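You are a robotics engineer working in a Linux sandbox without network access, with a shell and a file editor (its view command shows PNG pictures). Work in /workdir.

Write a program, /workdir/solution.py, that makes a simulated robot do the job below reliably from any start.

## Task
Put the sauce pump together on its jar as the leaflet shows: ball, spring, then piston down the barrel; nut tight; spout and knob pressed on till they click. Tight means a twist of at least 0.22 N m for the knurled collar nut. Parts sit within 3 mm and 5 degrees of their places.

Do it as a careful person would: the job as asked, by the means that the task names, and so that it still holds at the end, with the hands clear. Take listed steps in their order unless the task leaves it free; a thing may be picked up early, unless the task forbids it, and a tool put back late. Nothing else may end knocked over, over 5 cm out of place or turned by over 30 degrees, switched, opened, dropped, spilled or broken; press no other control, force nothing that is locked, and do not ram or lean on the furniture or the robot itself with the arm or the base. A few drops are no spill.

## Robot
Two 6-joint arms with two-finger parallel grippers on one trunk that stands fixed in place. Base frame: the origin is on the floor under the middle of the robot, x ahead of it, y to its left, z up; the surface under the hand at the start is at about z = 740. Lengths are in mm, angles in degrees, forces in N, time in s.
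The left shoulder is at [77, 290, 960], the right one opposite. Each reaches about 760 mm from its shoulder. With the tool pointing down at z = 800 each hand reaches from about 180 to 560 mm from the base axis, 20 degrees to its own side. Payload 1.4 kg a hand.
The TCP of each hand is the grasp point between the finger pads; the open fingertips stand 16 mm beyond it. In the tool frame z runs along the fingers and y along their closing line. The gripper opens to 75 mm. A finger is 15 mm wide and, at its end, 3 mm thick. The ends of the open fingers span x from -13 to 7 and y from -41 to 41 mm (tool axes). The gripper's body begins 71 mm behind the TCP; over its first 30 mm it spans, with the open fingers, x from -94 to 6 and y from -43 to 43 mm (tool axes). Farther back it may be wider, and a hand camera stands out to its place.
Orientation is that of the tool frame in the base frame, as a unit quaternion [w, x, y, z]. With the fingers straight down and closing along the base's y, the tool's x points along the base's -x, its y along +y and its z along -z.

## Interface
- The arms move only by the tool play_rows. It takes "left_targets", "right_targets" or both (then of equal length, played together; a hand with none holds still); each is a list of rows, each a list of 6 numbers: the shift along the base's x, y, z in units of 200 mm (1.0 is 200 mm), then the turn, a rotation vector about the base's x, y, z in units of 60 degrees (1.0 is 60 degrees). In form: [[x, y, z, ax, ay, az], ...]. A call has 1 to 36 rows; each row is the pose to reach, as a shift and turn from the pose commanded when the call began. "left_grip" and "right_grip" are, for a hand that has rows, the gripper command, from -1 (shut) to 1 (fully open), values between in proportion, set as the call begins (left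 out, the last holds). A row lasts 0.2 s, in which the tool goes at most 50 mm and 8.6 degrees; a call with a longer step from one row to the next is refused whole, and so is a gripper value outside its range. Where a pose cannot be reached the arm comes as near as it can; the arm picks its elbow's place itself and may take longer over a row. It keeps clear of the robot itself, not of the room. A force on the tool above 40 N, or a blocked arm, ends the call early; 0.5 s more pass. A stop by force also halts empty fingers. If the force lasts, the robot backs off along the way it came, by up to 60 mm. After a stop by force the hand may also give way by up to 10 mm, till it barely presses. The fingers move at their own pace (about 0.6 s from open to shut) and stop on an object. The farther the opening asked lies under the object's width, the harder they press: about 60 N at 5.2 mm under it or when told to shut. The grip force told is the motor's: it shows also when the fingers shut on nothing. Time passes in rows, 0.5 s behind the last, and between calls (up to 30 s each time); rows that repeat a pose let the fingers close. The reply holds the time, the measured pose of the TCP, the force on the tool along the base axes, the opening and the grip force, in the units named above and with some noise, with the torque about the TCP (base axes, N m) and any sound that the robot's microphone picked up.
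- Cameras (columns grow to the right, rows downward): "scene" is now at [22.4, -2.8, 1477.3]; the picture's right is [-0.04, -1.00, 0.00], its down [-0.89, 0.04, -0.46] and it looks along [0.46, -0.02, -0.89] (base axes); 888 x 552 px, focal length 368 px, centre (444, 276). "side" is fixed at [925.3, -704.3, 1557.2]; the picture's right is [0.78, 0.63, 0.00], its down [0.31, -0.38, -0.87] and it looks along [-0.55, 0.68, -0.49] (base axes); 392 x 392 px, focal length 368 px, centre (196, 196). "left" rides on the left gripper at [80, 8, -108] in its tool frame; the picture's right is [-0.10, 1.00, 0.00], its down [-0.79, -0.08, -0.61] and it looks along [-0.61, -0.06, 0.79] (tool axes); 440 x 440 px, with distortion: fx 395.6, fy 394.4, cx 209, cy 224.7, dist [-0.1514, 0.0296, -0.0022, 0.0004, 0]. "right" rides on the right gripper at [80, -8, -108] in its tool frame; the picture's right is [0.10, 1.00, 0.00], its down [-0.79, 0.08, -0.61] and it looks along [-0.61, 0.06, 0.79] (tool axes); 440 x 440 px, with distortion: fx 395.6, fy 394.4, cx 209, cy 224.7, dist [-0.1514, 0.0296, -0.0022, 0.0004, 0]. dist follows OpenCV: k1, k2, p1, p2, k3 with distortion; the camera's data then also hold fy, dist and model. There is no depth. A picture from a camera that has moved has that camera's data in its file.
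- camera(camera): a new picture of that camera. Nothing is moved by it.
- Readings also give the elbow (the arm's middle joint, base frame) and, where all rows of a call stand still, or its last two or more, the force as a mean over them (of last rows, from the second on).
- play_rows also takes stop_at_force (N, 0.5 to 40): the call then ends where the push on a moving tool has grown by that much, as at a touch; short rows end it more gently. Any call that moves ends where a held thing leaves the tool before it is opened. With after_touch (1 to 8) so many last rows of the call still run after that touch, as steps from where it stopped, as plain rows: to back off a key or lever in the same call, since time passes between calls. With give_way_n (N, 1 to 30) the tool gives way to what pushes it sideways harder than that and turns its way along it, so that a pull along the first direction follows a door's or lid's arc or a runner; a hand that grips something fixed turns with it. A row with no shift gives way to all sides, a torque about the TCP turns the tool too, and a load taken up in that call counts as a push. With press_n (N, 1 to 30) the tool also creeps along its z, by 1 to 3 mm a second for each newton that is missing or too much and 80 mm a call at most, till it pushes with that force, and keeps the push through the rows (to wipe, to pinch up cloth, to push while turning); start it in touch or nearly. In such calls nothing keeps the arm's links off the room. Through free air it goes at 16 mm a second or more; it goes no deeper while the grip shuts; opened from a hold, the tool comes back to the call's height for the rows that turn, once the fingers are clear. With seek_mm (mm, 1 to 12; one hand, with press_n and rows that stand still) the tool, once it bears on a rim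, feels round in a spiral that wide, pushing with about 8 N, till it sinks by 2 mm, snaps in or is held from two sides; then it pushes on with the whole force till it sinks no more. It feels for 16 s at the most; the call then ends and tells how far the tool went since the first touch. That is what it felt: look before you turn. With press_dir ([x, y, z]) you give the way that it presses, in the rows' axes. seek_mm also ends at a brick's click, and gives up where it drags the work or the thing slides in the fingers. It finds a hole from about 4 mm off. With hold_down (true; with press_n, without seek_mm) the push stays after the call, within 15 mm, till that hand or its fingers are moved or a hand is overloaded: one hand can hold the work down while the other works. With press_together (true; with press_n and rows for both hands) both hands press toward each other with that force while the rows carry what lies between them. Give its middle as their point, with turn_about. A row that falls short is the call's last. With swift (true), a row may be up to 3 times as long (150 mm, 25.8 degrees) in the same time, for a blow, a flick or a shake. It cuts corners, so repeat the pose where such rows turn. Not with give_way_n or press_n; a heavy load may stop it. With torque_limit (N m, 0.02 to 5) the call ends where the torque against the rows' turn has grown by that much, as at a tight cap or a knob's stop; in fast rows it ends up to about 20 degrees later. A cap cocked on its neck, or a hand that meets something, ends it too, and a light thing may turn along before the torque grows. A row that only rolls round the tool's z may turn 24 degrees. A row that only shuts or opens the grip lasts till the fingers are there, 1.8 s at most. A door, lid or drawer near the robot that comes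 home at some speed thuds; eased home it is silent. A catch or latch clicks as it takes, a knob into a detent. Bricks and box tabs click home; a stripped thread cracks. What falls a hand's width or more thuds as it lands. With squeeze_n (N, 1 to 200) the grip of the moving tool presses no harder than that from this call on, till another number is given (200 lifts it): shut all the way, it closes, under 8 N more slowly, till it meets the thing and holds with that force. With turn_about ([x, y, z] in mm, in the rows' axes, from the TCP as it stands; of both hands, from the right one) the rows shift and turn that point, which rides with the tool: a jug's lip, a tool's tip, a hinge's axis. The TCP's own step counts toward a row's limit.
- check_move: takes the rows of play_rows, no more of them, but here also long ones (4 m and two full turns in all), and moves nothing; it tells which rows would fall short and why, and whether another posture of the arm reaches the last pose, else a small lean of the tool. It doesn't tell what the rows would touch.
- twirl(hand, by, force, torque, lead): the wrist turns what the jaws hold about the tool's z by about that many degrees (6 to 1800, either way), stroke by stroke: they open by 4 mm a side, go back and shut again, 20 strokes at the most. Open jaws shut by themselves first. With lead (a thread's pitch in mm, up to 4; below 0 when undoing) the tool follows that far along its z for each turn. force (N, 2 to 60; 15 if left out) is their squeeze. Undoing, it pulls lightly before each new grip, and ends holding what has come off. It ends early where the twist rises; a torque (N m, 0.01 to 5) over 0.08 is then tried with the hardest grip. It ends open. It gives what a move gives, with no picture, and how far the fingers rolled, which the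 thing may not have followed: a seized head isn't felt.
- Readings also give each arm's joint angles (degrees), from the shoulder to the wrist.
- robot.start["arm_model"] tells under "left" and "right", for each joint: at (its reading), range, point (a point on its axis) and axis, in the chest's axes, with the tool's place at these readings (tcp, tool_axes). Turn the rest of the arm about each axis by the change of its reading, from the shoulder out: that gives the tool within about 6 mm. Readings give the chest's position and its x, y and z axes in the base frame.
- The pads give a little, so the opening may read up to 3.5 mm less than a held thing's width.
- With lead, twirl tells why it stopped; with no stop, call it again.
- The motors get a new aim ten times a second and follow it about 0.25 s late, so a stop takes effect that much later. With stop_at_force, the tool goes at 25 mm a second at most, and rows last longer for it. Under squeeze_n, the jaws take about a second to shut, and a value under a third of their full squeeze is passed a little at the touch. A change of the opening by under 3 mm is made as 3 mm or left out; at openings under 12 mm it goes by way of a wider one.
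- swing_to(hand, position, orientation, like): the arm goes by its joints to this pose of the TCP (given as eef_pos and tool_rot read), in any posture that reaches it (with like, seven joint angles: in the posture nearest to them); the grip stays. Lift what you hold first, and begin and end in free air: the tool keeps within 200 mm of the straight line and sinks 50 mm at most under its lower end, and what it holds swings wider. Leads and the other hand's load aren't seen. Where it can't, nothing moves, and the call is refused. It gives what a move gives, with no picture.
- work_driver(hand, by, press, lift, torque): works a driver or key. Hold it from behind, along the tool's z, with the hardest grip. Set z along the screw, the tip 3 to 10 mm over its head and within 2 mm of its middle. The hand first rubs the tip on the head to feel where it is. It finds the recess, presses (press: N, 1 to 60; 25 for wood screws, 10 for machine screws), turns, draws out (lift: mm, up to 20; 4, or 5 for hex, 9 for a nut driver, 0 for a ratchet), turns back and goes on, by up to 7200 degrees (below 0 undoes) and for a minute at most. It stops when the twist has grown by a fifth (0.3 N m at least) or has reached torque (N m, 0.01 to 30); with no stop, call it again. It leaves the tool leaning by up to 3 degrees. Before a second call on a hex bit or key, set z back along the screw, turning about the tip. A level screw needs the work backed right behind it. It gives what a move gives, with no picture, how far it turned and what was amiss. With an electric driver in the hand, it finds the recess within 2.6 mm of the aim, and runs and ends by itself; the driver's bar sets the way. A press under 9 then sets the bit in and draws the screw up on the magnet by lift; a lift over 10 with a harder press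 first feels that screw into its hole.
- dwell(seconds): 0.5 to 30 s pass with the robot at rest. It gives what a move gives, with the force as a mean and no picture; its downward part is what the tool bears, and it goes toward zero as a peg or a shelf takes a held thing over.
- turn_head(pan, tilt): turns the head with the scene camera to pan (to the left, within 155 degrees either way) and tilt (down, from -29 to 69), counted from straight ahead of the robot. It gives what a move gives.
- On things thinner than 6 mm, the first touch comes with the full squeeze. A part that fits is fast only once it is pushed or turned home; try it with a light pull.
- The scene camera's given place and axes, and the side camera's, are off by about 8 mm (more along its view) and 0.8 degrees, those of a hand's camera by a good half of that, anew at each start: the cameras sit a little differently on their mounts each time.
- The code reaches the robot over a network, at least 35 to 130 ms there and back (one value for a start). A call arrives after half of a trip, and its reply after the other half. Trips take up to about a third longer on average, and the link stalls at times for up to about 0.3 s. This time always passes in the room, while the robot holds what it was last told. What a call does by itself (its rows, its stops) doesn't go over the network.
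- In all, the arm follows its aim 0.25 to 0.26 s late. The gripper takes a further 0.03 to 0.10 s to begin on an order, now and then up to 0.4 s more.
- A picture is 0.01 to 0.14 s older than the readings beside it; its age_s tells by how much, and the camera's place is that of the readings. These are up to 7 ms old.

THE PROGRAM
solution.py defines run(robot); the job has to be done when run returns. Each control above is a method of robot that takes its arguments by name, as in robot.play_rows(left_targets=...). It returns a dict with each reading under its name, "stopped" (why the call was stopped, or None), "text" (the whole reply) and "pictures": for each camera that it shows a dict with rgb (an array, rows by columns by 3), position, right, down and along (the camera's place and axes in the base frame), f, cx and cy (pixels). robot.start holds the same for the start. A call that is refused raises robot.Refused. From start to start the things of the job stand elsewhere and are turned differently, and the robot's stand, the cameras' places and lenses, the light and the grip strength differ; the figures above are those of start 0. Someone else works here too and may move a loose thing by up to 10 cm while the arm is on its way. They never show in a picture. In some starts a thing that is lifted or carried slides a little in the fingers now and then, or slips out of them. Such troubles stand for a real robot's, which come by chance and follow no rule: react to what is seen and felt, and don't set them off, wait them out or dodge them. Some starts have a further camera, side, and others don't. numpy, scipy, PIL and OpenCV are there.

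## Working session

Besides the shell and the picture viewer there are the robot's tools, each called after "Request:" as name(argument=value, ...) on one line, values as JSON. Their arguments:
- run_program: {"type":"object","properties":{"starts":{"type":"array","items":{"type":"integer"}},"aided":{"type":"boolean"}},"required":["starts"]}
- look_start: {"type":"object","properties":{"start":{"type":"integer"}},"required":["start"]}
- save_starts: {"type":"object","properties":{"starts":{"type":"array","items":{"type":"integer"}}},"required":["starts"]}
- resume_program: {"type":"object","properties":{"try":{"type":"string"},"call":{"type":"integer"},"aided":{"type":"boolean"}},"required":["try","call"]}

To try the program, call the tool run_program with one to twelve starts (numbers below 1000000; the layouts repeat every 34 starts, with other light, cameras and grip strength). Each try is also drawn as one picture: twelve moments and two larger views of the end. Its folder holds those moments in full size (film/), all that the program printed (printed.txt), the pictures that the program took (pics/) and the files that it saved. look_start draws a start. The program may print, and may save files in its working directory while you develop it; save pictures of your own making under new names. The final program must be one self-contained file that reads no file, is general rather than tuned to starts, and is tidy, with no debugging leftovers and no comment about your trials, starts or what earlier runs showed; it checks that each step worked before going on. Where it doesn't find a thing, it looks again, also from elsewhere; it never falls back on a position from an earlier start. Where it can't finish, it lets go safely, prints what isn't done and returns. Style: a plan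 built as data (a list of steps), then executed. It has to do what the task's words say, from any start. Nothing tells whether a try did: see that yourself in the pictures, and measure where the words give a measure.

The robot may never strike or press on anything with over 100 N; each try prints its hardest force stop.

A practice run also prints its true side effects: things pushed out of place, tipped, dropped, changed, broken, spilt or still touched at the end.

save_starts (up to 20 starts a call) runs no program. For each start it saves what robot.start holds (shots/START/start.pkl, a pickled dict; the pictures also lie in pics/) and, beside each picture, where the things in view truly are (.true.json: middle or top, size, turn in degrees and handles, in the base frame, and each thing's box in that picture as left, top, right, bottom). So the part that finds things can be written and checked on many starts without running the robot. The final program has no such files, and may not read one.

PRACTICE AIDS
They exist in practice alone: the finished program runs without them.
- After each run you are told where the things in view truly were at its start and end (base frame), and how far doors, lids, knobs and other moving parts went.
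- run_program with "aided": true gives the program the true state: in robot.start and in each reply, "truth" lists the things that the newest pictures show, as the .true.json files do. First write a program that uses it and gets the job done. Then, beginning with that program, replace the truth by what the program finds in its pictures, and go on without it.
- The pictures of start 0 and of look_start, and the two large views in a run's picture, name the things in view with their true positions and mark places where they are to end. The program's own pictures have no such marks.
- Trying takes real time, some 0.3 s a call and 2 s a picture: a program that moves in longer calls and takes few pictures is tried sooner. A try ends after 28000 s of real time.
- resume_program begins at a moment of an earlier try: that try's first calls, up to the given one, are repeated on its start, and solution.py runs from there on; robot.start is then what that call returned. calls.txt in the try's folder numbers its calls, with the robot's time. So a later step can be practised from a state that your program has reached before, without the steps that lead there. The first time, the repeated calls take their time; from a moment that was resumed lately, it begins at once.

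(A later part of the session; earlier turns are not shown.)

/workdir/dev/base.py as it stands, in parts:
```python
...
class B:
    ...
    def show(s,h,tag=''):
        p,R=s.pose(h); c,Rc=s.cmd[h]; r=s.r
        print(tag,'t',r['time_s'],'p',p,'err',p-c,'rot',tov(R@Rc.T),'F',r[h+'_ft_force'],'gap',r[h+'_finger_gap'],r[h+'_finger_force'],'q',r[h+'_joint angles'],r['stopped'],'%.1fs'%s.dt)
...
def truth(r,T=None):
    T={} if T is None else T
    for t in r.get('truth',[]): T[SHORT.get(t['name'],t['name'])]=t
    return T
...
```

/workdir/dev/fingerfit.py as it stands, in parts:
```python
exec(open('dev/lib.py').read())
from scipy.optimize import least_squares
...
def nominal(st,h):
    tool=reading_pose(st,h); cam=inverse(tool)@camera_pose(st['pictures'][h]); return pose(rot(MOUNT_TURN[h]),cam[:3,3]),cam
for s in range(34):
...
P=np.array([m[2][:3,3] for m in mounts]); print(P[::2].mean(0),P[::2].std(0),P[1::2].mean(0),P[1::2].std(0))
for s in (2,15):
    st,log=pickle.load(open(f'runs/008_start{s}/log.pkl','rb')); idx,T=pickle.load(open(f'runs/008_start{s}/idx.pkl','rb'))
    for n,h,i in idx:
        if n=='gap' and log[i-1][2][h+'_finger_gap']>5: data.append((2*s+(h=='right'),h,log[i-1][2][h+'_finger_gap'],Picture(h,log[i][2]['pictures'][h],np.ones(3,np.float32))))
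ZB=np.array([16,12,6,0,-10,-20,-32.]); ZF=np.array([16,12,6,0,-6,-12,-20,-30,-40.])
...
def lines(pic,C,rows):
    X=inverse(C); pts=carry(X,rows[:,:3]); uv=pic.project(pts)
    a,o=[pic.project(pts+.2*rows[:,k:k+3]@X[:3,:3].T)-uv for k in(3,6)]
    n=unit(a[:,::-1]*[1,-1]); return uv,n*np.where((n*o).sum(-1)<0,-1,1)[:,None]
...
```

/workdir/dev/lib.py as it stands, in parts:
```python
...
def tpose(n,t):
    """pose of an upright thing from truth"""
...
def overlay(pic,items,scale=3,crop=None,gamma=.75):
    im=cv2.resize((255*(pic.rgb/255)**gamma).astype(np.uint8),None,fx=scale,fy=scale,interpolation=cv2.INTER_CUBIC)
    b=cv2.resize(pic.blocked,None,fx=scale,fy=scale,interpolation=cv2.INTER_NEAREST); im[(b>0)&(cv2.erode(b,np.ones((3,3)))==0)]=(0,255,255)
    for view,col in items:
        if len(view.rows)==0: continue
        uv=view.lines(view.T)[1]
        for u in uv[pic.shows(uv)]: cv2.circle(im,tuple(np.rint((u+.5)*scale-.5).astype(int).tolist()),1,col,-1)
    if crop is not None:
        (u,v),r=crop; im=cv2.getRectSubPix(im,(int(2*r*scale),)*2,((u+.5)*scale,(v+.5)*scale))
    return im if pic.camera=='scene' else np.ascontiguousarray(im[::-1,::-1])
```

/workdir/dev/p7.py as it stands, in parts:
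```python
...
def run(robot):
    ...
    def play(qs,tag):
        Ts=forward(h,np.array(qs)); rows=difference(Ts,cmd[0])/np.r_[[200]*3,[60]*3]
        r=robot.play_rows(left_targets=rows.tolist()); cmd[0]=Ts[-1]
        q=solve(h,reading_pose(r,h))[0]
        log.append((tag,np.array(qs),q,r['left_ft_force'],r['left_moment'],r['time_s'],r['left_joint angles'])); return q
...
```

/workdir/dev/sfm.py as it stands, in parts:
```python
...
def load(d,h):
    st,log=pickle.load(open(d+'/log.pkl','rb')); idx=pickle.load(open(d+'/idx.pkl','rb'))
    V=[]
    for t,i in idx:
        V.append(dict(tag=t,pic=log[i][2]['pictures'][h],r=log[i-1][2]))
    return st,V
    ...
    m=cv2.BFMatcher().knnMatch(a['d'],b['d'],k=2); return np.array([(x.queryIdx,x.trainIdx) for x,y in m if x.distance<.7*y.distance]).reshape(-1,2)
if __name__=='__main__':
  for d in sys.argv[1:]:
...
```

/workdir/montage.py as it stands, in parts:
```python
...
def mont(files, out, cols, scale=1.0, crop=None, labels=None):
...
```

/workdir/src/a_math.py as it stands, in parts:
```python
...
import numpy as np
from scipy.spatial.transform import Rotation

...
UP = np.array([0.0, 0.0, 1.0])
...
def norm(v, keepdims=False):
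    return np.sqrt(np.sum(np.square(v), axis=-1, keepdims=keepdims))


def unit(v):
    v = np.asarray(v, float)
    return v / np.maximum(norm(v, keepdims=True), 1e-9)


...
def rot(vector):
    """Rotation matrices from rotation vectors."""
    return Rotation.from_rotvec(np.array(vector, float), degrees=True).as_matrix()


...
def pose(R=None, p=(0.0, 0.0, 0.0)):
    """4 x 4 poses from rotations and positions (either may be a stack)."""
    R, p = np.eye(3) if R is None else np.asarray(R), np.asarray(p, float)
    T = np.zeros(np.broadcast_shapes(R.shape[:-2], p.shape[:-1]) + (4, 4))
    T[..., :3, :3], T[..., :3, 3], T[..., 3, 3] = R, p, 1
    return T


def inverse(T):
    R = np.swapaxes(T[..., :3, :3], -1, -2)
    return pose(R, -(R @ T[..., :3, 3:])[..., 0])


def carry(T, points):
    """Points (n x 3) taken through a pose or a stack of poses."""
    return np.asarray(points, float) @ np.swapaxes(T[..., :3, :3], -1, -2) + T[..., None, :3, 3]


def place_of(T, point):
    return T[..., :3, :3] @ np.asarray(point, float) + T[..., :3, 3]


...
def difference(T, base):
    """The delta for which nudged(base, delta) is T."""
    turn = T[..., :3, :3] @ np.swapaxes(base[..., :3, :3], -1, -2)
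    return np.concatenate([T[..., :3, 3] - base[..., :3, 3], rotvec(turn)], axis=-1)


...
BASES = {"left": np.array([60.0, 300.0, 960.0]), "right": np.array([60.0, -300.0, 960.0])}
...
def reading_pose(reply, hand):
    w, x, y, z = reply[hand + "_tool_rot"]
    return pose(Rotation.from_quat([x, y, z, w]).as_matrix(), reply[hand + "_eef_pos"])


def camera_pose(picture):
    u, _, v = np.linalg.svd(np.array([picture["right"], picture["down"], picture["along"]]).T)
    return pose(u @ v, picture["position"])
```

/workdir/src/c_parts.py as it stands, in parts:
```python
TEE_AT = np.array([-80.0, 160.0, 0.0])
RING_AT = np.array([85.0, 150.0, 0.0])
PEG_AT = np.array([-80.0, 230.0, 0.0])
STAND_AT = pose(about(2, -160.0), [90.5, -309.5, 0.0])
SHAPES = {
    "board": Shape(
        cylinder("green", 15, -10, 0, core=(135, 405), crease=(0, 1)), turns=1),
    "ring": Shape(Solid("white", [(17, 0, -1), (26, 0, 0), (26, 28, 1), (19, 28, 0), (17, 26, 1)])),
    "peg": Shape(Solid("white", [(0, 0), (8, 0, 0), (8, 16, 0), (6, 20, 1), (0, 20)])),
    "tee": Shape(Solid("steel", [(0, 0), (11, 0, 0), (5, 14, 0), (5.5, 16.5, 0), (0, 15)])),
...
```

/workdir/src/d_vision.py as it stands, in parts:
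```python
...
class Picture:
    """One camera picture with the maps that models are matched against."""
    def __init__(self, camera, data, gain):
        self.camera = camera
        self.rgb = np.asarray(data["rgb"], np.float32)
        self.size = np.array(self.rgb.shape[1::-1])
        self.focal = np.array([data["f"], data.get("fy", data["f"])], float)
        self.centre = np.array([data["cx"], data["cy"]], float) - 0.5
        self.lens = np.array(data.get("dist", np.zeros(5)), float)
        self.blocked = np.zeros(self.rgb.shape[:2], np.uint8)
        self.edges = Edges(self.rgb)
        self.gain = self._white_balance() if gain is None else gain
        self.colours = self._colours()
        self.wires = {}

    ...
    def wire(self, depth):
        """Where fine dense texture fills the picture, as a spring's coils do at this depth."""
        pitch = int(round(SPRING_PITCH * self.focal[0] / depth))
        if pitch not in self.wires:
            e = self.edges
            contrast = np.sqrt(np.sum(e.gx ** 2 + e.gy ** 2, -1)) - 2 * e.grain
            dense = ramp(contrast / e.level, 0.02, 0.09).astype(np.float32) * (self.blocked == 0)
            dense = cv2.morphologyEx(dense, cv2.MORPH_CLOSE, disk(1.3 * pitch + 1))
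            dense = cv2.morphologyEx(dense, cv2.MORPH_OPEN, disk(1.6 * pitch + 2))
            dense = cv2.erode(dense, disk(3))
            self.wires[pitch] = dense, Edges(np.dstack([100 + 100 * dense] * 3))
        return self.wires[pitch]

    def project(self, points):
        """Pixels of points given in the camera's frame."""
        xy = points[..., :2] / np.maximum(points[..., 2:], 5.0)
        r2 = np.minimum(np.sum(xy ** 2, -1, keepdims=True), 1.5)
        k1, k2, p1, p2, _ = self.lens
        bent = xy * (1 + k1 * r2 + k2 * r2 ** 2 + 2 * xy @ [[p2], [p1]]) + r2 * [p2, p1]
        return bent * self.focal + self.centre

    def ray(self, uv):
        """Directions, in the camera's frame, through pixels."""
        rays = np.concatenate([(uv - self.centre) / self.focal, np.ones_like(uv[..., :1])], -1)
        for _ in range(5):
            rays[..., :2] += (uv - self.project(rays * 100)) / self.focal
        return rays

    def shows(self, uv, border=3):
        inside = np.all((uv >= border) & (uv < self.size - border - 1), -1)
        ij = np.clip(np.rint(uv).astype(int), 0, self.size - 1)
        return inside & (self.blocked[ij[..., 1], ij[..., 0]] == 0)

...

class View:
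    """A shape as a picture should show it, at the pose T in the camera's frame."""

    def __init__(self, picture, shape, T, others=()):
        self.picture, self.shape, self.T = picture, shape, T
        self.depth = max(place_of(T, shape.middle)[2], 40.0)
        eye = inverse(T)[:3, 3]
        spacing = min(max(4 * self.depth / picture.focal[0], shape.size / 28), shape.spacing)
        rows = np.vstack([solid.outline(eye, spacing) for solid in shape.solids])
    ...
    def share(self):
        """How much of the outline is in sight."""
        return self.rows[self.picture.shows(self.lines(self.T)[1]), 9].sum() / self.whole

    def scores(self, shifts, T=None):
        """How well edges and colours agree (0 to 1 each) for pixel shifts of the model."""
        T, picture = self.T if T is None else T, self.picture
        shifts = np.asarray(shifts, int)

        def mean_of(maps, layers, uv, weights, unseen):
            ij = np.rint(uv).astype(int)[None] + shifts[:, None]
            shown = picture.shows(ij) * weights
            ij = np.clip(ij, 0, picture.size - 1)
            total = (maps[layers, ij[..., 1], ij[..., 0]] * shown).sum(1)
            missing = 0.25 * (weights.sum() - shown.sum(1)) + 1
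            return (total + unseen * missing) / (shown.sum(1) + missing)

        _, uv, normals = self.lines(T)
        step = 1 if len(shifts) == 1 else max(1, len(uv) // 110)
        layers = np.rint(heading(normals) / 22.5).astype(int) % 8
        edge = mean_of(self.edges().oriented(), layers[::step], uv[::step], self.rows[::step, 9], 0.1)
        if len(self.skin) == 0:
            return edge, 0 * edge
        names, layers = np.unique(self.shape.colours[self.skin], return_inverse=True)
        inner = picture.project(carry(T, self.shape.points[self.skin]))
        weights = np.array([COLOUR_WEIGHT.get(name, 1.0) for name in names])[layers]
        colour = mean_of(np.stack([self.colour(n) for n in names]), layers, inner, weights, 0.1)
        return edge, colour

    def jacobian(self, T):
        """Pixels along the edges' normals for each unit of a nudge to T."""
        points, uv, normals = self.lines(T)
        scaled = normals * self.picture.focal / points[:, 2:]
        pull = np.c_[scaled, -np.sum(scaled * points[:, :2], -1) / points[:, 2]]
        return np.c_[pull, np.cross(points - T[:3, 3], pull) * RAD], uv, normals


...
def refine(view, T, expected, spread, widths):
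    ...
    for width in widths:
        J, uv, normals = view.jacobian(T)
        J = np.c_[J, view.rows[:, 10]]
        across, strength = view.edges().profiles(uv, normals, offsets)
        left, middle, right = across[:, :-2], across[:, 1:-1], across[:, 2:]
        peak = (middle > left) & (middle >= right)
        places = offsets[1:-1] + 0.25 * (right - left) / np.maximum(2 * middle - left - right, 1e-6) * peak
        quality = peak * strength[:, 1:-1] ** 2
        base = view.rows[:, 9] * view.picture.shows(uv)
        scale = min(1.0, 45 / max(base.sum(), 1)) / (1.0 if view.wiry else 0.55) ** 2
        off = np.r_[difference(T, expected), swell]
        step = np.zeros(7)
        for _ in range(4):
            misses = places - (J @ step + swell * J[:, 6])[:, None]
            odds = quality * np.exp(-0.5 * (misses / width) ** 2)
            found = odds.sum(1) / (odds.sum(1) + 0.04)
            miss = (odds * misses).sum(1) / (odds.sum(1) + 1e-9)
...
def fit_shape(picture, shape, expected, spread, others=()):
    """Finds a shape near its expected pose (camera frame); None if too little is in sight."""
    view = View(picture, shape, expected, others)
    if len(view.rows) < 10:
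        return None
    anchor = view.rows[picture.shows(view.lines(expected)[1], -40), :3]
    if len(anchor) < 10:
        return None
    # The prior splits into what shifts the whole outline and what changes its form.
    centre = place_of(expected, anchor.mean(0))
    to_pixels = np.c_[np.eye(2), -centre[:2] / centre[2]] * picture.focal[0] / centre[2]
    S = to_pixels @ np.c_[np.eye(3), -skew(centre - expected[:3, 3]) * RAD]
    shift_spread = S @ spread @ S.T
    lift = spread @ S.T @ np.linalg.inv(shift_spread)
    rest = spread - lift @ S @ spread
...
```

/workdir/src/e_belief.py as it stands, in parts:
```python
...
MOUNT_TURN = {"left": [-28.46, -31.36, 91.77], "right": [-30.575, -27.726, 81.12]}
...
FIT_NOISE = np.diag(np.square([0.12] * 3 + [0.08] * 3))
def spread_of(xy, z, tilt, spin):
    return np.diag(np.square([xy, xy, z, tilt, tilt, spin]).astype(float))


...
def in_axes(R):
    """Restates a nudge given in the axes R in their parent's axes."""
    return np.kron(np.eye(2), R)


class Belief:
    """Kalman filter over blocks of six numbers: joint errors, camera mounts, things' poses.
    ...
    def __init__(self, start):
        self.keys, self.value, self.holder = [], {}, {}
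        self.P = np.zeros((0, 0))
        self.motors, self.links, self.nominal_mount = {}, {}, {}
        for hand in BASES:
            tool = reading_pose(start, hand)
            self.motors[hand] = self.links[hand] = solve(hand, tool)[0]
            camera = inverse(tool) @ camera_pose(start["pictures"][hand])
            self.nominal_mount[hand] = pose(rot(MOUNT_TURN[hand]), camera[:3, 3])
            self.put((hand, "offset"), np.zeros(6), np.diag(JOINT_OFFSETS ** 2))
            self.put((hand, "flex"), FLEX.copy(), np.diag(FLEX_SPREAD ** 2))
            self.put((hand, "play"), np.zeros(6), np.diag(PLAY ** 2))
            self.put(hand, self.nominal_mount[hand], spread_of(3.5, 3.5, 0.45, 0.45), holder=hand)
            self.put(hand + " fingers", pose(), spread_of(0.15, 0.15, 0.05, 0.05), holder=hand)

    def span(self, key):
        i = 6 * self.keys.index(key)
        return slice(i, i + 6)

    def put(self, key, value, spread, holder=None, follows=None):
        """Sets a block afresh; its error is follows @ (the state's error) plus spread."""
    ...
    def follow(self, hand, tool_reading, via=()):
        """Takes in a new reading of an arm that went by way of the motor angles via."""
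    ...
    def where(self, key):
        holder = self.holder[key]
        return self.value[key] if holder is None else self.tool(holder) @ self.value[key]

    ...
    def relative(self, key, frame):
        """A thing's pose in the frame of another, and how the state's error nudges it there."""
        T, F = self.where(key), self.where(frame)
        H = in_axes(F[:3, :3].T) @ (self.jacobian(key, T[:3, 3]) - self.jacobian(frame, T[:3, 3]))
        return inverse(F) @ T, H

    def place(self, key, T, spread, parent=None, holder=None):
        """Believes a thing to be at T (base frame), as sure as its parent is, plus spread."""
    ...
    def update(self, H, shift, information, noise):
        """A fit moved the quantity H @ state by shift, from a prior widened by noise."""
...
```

```bash
cd /workdir
python3 - <<'E'
import re
s=open('/workdir/src/a_math.py').read()
s=s.replace("from scipy.spatial.transform import Rotation","from scipy.spatial import ConvexHull\nfrom scipy.spatial.transform import Rotation")
open('/workdir/src/a_math.py','w').write(s)

s=open('/workdir/src/d_vision.py').read()
s=s.replace("""        self.blocked = np.zeros(self.rgb.shape[:2], np.uint8)
""","""        self.clear = np.full(self.rgb.shape[:2], 1e4, np.float32)  # depth at which the robot is
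""")
s=s.replace("* (self.blocked == 0)","* (self.clear > depth)")
a=s.index("    def shows(self"); b=s.index("class View:")
s=s[:a]+'''    def shows(self, uv, depth):
        ij = np.clip(np.rint(uv).astype(int), 0, self.size - 1)
        inside = np.all((uv >= 3) & (uv < self.size - 4), -1)
        return inside & (self.clear[ij[..., 1], ij[..., 0]] > depth)

    def block(self, corners, grow):
        """Marks what lies behind a convex piece of the robot (corners in the camera's frame)."""
        if corners[:, 2].min() < 10:
            return
        uv = self.project((corners[:, None] + corners).reshape(-1, 3) / 2)
        hull = cv2.convexHull(np.rint(np.clip(uv, -3e3, 3e3)).astype(np.int32))
        mask = cv2.fillConvexPoly(np.zeros(self.clear.shape, np.uint8), hull, 1)
        v, u = np.nonzero(cv2.polylines(mask, [hull], True, 1, 2 * grow + 1))
        planes = ConvexHull(corners).equations
        planes = planes[planes[:, 3] > 0]
        slope = self.ray(np.c_[u, v].astype(float), 2) @ planes[:, :3].T
        depth = np.max(planes[:, 3] / np.maximum(-slope, 1e-3), -1, initial=0)
        self.clear[v, u] = np.minimum(self.clear[v, u], np.minimum(depth, corners[:, 2].max()) - 1)


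'''+s[b:]
s=s.replace("def ray(self, uv):","def ray(self, uv, rounds=5):").replace("for _ in range(5):\n            rays","for _ in range(rounds):\n            rays")
s=s.replace('''        return self.rows[self.picture.shows(self.lines(self.T)[1]), 9].sum() / self.whole
''','''        points, uv, _ = self.lines(self.T)
        return self.rows[self.picture.shows(uv, points[:, 2]), 9].sum() / self.whole
''')
s=s.replace('''        def mean_of(maps, layers, uv, weights, unseen):
            ij = np.rint(uv).astype(int)[None] + shifts[:, None]
            shown = picture.shows(ij) * weights
''','''        def mean_of(maps, layers, points, weights):
            ij = np.rint(picture.project(points)).astype(int)[None] + shifts[:, None]
            shown = picture.shows(ij, points[:, 2]) * weights
''').replace("(total + unseen * missing)","(total + 0.1 * missing)")
s=s.replace('''        _, uv, normals = self.lines(T)
        step =''','''        points, uv, normals = self.lines(T)
        step =''').replace("layers[::step], uv[::step], self.rows[::step, 9], 0.1)","layers[::step], points[::step], self.rows[::step, 9])")
s=s.replace("inner = picture.project(carry(T, self.shape.points[self.skin]))","inner = carry(T, self.shape.points[self.skin])").replace("layers, inner, weights, 0.1)","layers, inner, weights)")
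s=s.replace("base = view.rows[:, 9] * view.picture.shows(uv)","base = view.rows[:, 9] * view.picture.shows(uv, carry(T, view.rows[:, :3])[:, 2])")
s=s.replace('''    anchor = view.rows[picture.shows(view.lines(expected)[1], -40), :3]
''','''    uv = view.lines(expected)[1]
    anchor = view.rows[np.all((uv > -30) & (uv < picture.size + 30), -1), :3]
''')
open('/workdir/src/d_vision.py','w').write(s)

s=open('/workdir/src/e_belief.py').read()
s=s.replace('''            self.put(hand, self.nominal_mount[hand], spread_of(3.5, 3.5, 0.45, 0.45), holder=hand)
''','''            axes = in_axes(rot(MOUNT_TURN[hand]))
            self.put(hand, self.nominal_mount[hand], axes @ spread_of(3, 6, 0.4, 0.4) @ axes.T, hand)
''').replace("spread_of(0.15, 0.15, 0.05, 0.05), holder=hand)","spread_of(0.25, 0.25, 0.05, 0.05), hand)")
open('/workdir/src/e_belief.py','w').write(s)
s=open('/workdir/dev/lib.py').read()
s=s.replace("cv2.resize(pic.blocked,","cv2.resize((pic.clear<9e3).astype(np.uint8),").replace("""        uv=view.lines(view.T)[1]
        for u in uv[pic.shows(uv)]:""","""        P_,uv,_=view.lines(view.T)
        for u in uv[pic.shows(uv,P_[:,2])]:""")
open('/workdir/dev/lib.py','w').write(s)
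E
sed -i 's/^RING_AT = .*/RING_AT = np.array([70.0, 150.0, 0.0])/; s/^PEG_AT = .*/PEG_AT = np.array([-80.0, 245.0, 0.0])/' src/c_parts.py
cat > src/c_robot.py <<'E'
# ---------------------------------------------------------------- the robot's own shape

OPEN = 75.0
# Cross-sections of a finger: z, and there its least x, greatest x and thickness.
FINGER = [(16.0, -9.0, 5.2, 3.0), (-11.0, -30.0, 5.8, 7.3), (-52.0, -60.0, 6.5, 23.5)]
# The finger's outline as its camera sees it: (z, x) of the back edge, (z, thickness) in front.
FINGER_BACK = np.array([(-32, -43.1), (-20, -35.0), (0, -22.3), (6, -17.9), (12, -12.3), (16, -8.7)])
FINGER_FRONT = np.array([(-40, 18.6), (-12, 7.5), (-6, 6.5), (16, 2.9)])
FINGER_PAD = 0.75


def box(low, high):
    return np.array(list(itertools.product(*zip(low, high))), float)


def gripper_pieces(gap):
    """Corners of convex pieces in the tool frame: the fingers' four first, then the rest."""
    pieces = [np.array([(x, side * (gap / 2 + t), z) for z, back, front, thick in FINGER[k:k + 2]
                        for x in (back, front) for t in (0, thick)])
              for k in (0, 1) for side in (-1, 1)]
    half = max(gap / 2 + 36, 56)
    return pieces + [box((-92, -half, -71), (7, half, -52)), box((-94, -45, -95), (7, 45, -71)),
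                     box((-76, -32, -200), (-12, 32, -95)), box((66, -29, -143), (110, 29, -98)),
                     box((-12, -18, -130), (66, 18, -106))]


class Fingers:
    """The fingers as a shape to fit, which tells how their camera sits."""
    colour, size, spacing, middle = "black", 40.0, 2.0, np.zeros(3)

    def __init__(self, gap):
        self.solids, rows, points = (self,), [], []
        z = np.arange(15.0, -38, -1.5)
        for side in (-1, 1):
            inner = np.c_[np.interp(z, *FINGER_BACK.T), 0 * z + side * (gap / 2 + FINGER_PAD), z]
            outer = np.c_[5.4 - z / 50, side * (gap / 2 + np.interp(z, *FINGER_FRONT.T)), z]
            tip = np.array([(5.1, side * (gap / 2 + t), 16.0) for t in (1.3, 1.8, 2.3)])
            for line, outward in ((inner[z > -31], (0, -side, 0)), (outer, (0, side, 0)), (tip, UP)):
                rows.append(np.c_[line, unit(np.gradient(line, axis=0)),
                                  np.tile([*outward, 1, 0], (len(line), 1))])
            points.append((inner + outer) / 2)
        self.rows, self.points = np.vstack(rows), np.vstack(points)
        self.normals = np.tile([0.7, 0, -0.7], (len(self.points), 1))
        self.colours = np.array([self.colour] * len(self.points))

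    def outline(self, eye, spacing):
        return self.rows

    def hides(self, points, eye):
        return np.zeros(len(points), bool)


E
cat > dev/ekf1.py <<'E'
exec(open('dev/lib.py').read())
def replay(run,b=None,verbose=True,keep=None):
    st,log=pickle.load(open(run+'/log.pkl','rb')); idx,T=pickle.load(open(run+'/idx.pkl','rb'))
    s=int(run.split('start')[1]); T={**truth(s),**T}
    first=b is None
    if first:
        b=Belief(st)
        b.place('board',tpose('board',T['board']),spread_of(1,.05,.01,.5))
        B=b.where('board')
        for n,X in (('tee',pose(p=TEE_AT)),('ring',pose(p=RING_AT)),('peg',pose(p=PEG_AT)),('stand',STAND_AT)): b.place(n,B@X,spread_of(4,.1,.05,1),'board')
        for n in T:
            if n in SHAPES and n not in('board','leaflet'): b.place(n,tpose(n,T[n]),spread_of(1,1 if n in('ball','spout') else .1,1 if n=='spout' else .05,1))
    names=[n for n in SHAPES if n in b.value]
    gain={}; gap={h:75 for h in BASES}; out=[]
    for i,(name,args,r) in enumerate(log):
        if name=='play_rows':
            for h in BASES: gap[h]=r[h+'_finger_gap']; b.follow(h,reading_pose(r,h))
        if name!='camera': continue
        h=args['camera']
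        if h not in BASES: continue
        d=r['pictures'][h]; pic=Picture(h,d,gain.get(h)); gain[h]=pic.gain
        b.follow(h,camera_pose(d)@inverse(b.nominal_mount[h]))
        if gap[h]>10 and (i<25 or i%5==0):
            X,H=b.relative(h+' fingers',h); f=fit_shape(pic,Fingers(gap[h]),X,H@b.P@H.T+FIT_NOISE)
            if verbose: print(i,h,'fingers %.2f %.2f %.1f'%(f.matched,f.colour,f.surprise))
            if f.matched>.6: b.update(H,difference(f.T,X),f.information,FIT_NOISE)
        for p in gripper_pieces(gap[h])[:6]: pic.block(carry(inverse(b.value[h]),p),3)
        if 2<i<11 or 13<i<23: continue
        msg=[]
        for n in ['lid','jar','barrel','nut','bush','ring','spout','piston','knob','ball','peg','spring','board','tee','stand']:
            X,H=b.relative(n,h)
            c=place_of(X,SHAPES[n].middle)
            if n!='board' and (c[2]<40 or c[2]>420 or norm(c[:2])>c[2]*.75+SHAPES[n].radius*.5): continue
            others=[(SHAPES[m],b.relative(m,h)[0]) for m in names if m!=n and m!='board']
            v=View(pic,SHAPES[n],X,others)
            if len(v.rows)<10 or v.share()<(.3 if n!='board' else .1): continue
            f=fit_shape(pic,SHAPES[n],X,H@b.P@H.T+FIT_NOISE,others)
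            if f is None: continue
            ok=f.matched>.55 and f.surprise<30 and n not in('tee','stand')
            if ok: b.update(H,difference(f.T,X),f.information,FIT_NOISE)
            msg.append('%s%s %.2f/%.2f/%.0f'%('' if ok else '!',n,f.matched,f.colour,f.surprise))
            out.append((i,n,pic,f,X,others))
        if verbose: print(i,h,' '.join(msg))
    if verbose:
        for h in BASES: print(h,[b.value[h,k] for k in('offset','flex')],difference(b.value[h],b.nominal_mount[h]))
        B=b.where('board')
        for n in names:
            print(n,difference(b.where(n),tpose(n,T[n])) if n in T else (inverse(B)@b.where(n))[:3,3],np.sqrt(np.diag(b.P)[b.span(n)]))
    return b,out
if __name__=='__main__':
    t=time.time(); b,out=replay(sys.argv[1]); print(time.time()-t)
E
python3 dev/ekf1.py runs/008_start2
```

```text
1 left fingers 0.94 0.99 1.9
1 left lid 0.89/0.84/8 ring 0.88/0.61/6 ball 0.80/0.63/6 spring 0.80/0.96/1 board 0.89/0.67/1
3 left fingers 0.92 0.99 1.7
5 left fingers 0.92 0.98 1.2
7 left fingers 0.89 0.99 1.9
11 left fingers 0.93 0.99 0.9
11 left lid 0.89/0.84/3 ring 0.88/0.60/2 ball 0.79/0.66/0 spring 0.82/0.96/2 board 0.89/0.68/0
13 right fingers 0.93 0.99 3.9
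13 right spout 0.85/0.74/2 knob 0.90/0.11/4 board 0.91/0.67/7 !stand 0.70/0.48/2
15 right fingers 0.93 0.99 0.2
17 right fingers 0.91 0.99 0.4
19 right fingers 0.88 0.99 2.2
23 right fingers 0.93 0.99 0.6
23 right spout 0.82/0.72/1 knob 0.90/0.10/1 board 0.91/0.68/0 !stand 0.70/0.44/15
27 left !jar 0.61/0.74/44
31 left !jar 0.86/0.69/41 bush 0.77/0.92/15 board 0.87/0.43/5
35 left fingers 0.91 0.99 0.6
35 left jar 0.75/0.42/16 nut 0.88/0.51/2 bush 0.84/0.98/2 knob 0.80/0.08/9 board 0.70/0.50/11
39 left !jar 0.88/0.74/48 !bush 0.21/0.00/1 piston 0.91/0.55/1 !ball 0.76/0.55/34 spring 0.86/0.79/6 !tee 0.83/0.88/0
43 left jar 0.61/0.72/12
47 left ball 0.82/0.58/7 peg 0.81/0.98/2 spring 0.82/0.99/19 !tee 0.81/0.91/1
51 left ring 0.90/0.71/1 !ball 0.14/0.82/2 peg 0.82/0.57/13 spring 0.80/0.97/8 !tee 0.16/0.95/13
57 left !barrel 0.37/0.04/20 ring 0.83/0.61/8 ball 0.83/0.55/1 peg 0.84/0.62/12 spring 0.89/0.98/1 !tee 0.80/0.84/0
61 left peg 0.87/0.91/7 spring 0.82/0.99/23
65 left fingers 0.93 0.99 0.5
65 left !barrel 0.10/0.41/7 !ball 0.53/0.81/24 peg 0.83/0.65/7 spring 0.82/0.92/1 board 0.90/0.51/5 !tee 0.30/0.80/8
72 left !jar 0.89/0.50/37 !barrel 0.17/0.02/3 ball 0.83/0.53/4 peg 0.87/0.90/15 spring 0.86/0.96/1 !tee 0.85/0.93/1
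76 left ring 0.87/0.69/14 ball 0.73/0.58/2 peg 0.86/0.97/10 spring 0.86/0.97/17 !tee 0.81/0.66/0
80 left fingers 0.94 0.99 0.2
80 left lid 0.78/0.78/11
84 left lid 0.82/0.82/8
88 left lid 0.82/0.88/4 !spring 0.54/0.99/3
92 left lid 0.79/0.77/6
96 left lid 0.80/0.84/7
107 left bush 0.84/0.99/1 !ring 0.89/0.79/31
111 left jar 0.74/0.64/10 !bush 0.80/0.99/33 ring 0.87/0.64/12 board 0.86/0.42/3
115 left fingers 0.73 0.82 1.0
115 left jar 0.85/0.38/10 bush 0.84/0.99/10 ring 0.89/0.85/3
119 left bush 0.86/0.96/3 piston 0.80/0.28/12 board 0.87/0.49/12
123 left bush 0.87/0.97/3
130 right fingers 0.90 0.93 1.8
130 right bush 0.71/0.43/11 !piston 0.31/0.33/12 !knob 0.47/0.21/73 board 0.83/0.73/18
134 right !nut 0.23/0.70/11 !piston 0.89/0.59/55 !knob 0.32/0.23/20 !board 0.85/0.76/30
138 right !piston 0.87/0.56/51 !knob 0.88/0.20/40
142 right !jar 0.45/0.45/53 !nut 0.32/0.67/1 !bush 0.20/0.02/15 !piston 0.55/0.53/32 !knob 0.33/0.23/8 !board 0.86/0.65/46
146 right !nut 0.20/0.94/2
150 right fingers 0.93 0.97 1.1
150 right !nut 0.27/0.90/1 !knob 0.29/0.26/28
156 right !nut 0.87/0.98/92 !knob 0.71/0.12/77
160 right fingers 0.75 0.99 1.2
160 right !nut 0.15/0.91/8 !knob 0.77/0.29/74 !board 0.06/0.34/10
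164 right !nut 0.78/0.30/65 !knob 0.41/0.16/12
168 right !nut 0.77/0.79/44 !knob 0.74/0.10/44
175 right fingers 0.91 0.86 1.2
175 right nut 0.88/0.60/30 knob 0.79/0.07/9
179 right nut 0.88/0.90/21 knob 0.77/0.23/8
183 right spout 0.71/0.70/11 !stand 0.70/0.64/6
187 right !spout 0.83/0.61/32 board 0.85/0.61/6 !stand 0.69/0.64/9
191 right !spout 0.83/0.73/37 knob 0.87/0.13/12 board 0.87/0.74/22 !stand 0.70/0.61/5
195 right fingers 0.94 0.85 0.4
195 right spout 0.81/0.36/22 board 0.88/0.65/11 !stand 0.69/0.58/8
199 right !spout 0.77/0.52/45 board 0.86/0.64/7 !stand 0.67/0.87/1
left [array([-1.29, -1.49,  0.5 , -1.22,  2.23, -2.99]), array([0.  , 0.09, 0.07, 0.74, 0.9 , 0.  ])] [-3.08 -2.53 -3.11 -0.18  0.1  -0.18]
right [array([-0.57,  1.43, -1.92,  3.75, -0.85, -0.25]), array([ 0.  ,  0.02, -0.01,  0.27,  0.82,  0.  ])] [ 1.14 -2.26  3.19  0.27  0.38 -0.3 ]
board [-0.65 -0.82  0.09  0.01  0.   -0.68] [0.26 0.32 0.05 0.01 0.01 0.06]
ring [ 70.32 151.55   0.08] [0.3  0.31 0.1  0.05 0.05 0.95]
peg [-78.13 246.57   0.28] [0.31 0.25 0.11 0.05 0.05 0.99]
tee [-80.01 160.01  -0.  ] [4.01 4.01 0.11 0.05 0.05 1.  ]
stand [  90.51 -309.52    0.  ] [4.02 4.02 0.12 0.05 0.05 1.  ]
jar [-1.5   1.16  0.04 -0.13  0.08 -0.16] [0.29 0.27 0.09 0.04 0.04 0.09]
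lid [ 2.9  -1.09 -0.    0.08 -0.   -0.63] [0.35 0.35 0.1  0.04 0.04 0.1 ]
barrel [0. 0. 0. 0. 0. 0.] [1.   1.   0.1  0.05 0.05 1.  ]
ball [ 1.17  2.02 -0.84 -0.    0.    0.27] [0.27 0.24 0.19 0.05 0.05 1.  ]
spring [ 1.48  0.43 -0.18  0.   -0.02 -0.02] [0.29 0.26 0.09 0.05 0.05 1.  ]
piston [-1.08  1.26 -0.01 -0.03 -0.01 -0.04] [0.4  0.37 0.1  0.05 0.05 1.  ]
bush [-0.26 -0.18 -0.22  0.01  0.   -0.06] [0.31 0.36 0.09 0.05 0.05 1.  ]
nut [-3.51  1.28  0.05 -0.01 -0.01 -0.09] [0.37 0.37 0.09 0.05 0.05 0.98]
spout [-2.96 -0.89 -0.9   0.02  0.21 -1.34] [0.46 0.42 0.42 0.3  0.25 0.15]
knob [-4.07  1.09 -0.04  0.04 -0.01  0.12] [0.34 0.35 0.09 0.05 0.05 0.98]
28.330184936523438
```

```bash
cd /workdir && cat > dev/show.py <<'E'
exec(open('dev/ekf1.py').read().split("if __name__")[0])
outs=[]
for run in ('runs/008_start2','runs/008_start15','runs/005_start25','runs/007_start28'):
    try: b,out=replay(run,verbose=False)
    except Exception as e: print(run,repr(e)); continue
    outs+=[(run[-2:],)+o for o in out]
for n in SHAPES:
    L=[o for o in outs if o[2]==n and o[4].matched>.55]
    L.sort(key=lambda o:place_of(o[4].T,SHAPES[n].middle)[2]/o[4].share)
    ims=[]
    for run,i,_,pic,f,X,others in L[:8]:
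        c=place_of(f.T,SHAPES[n].middle); r=min(SHAPES[n].radius*1.15*395/c[2],220); 
        v=View(pic,SHAPES[n],f.T,others)
        ims.append(overlay(pic,[(v,(255,0,0))],225/r,(pic.project(c),r)))
    if ims: mont(ims,f'v/fit_{n}.png',4,labels=['%s %d %.2f'%(o[0],o[1],o[4].matched) for o in L[:8]])
    print(n,len(L))
E
python3 dev/show.py
```

```text
Traceback (most recent call last):
  File "/workdir/dev/show.py", line 14, in <module>
    ims.append(overlay(pic,[(v,(255,0,0))],225/r,(pic.project(c),r)))
               ~~~~~~~^^^^^^^^^^^^^^^^^^^^^^^^^^^^^^^^^^^^^^^^^^^^^^
  File "<string>", line 19, in overlay
cv2.error: OpenCV(4.12.0) /io/opencv/modules/imgproc/src/resize.cpp:4211: error: (-215:Assertion failed) inv_scale_x > 0 in function 'resize'
```

```bash
cd /workdir && python3 - <<'E'
s=open('dev/show.py').read()
s=s.replace("L=[o for o in outs if o[2]==n and o[4].matched>.55]","L=[o for o in outs if o[2]==n and o[4].matched>.55 and n!='board']")
open('dev/show.py','w').write(s)
E
python3 dev/show.py
```

```text
board 0
ring 24
peg 21
tee 25
stand 32
leaflet 0
jar 27
lid 10
barrel 15
ball 26
spring 21
piston 31
bush 34
nut 18
spout 35
knob 30
```

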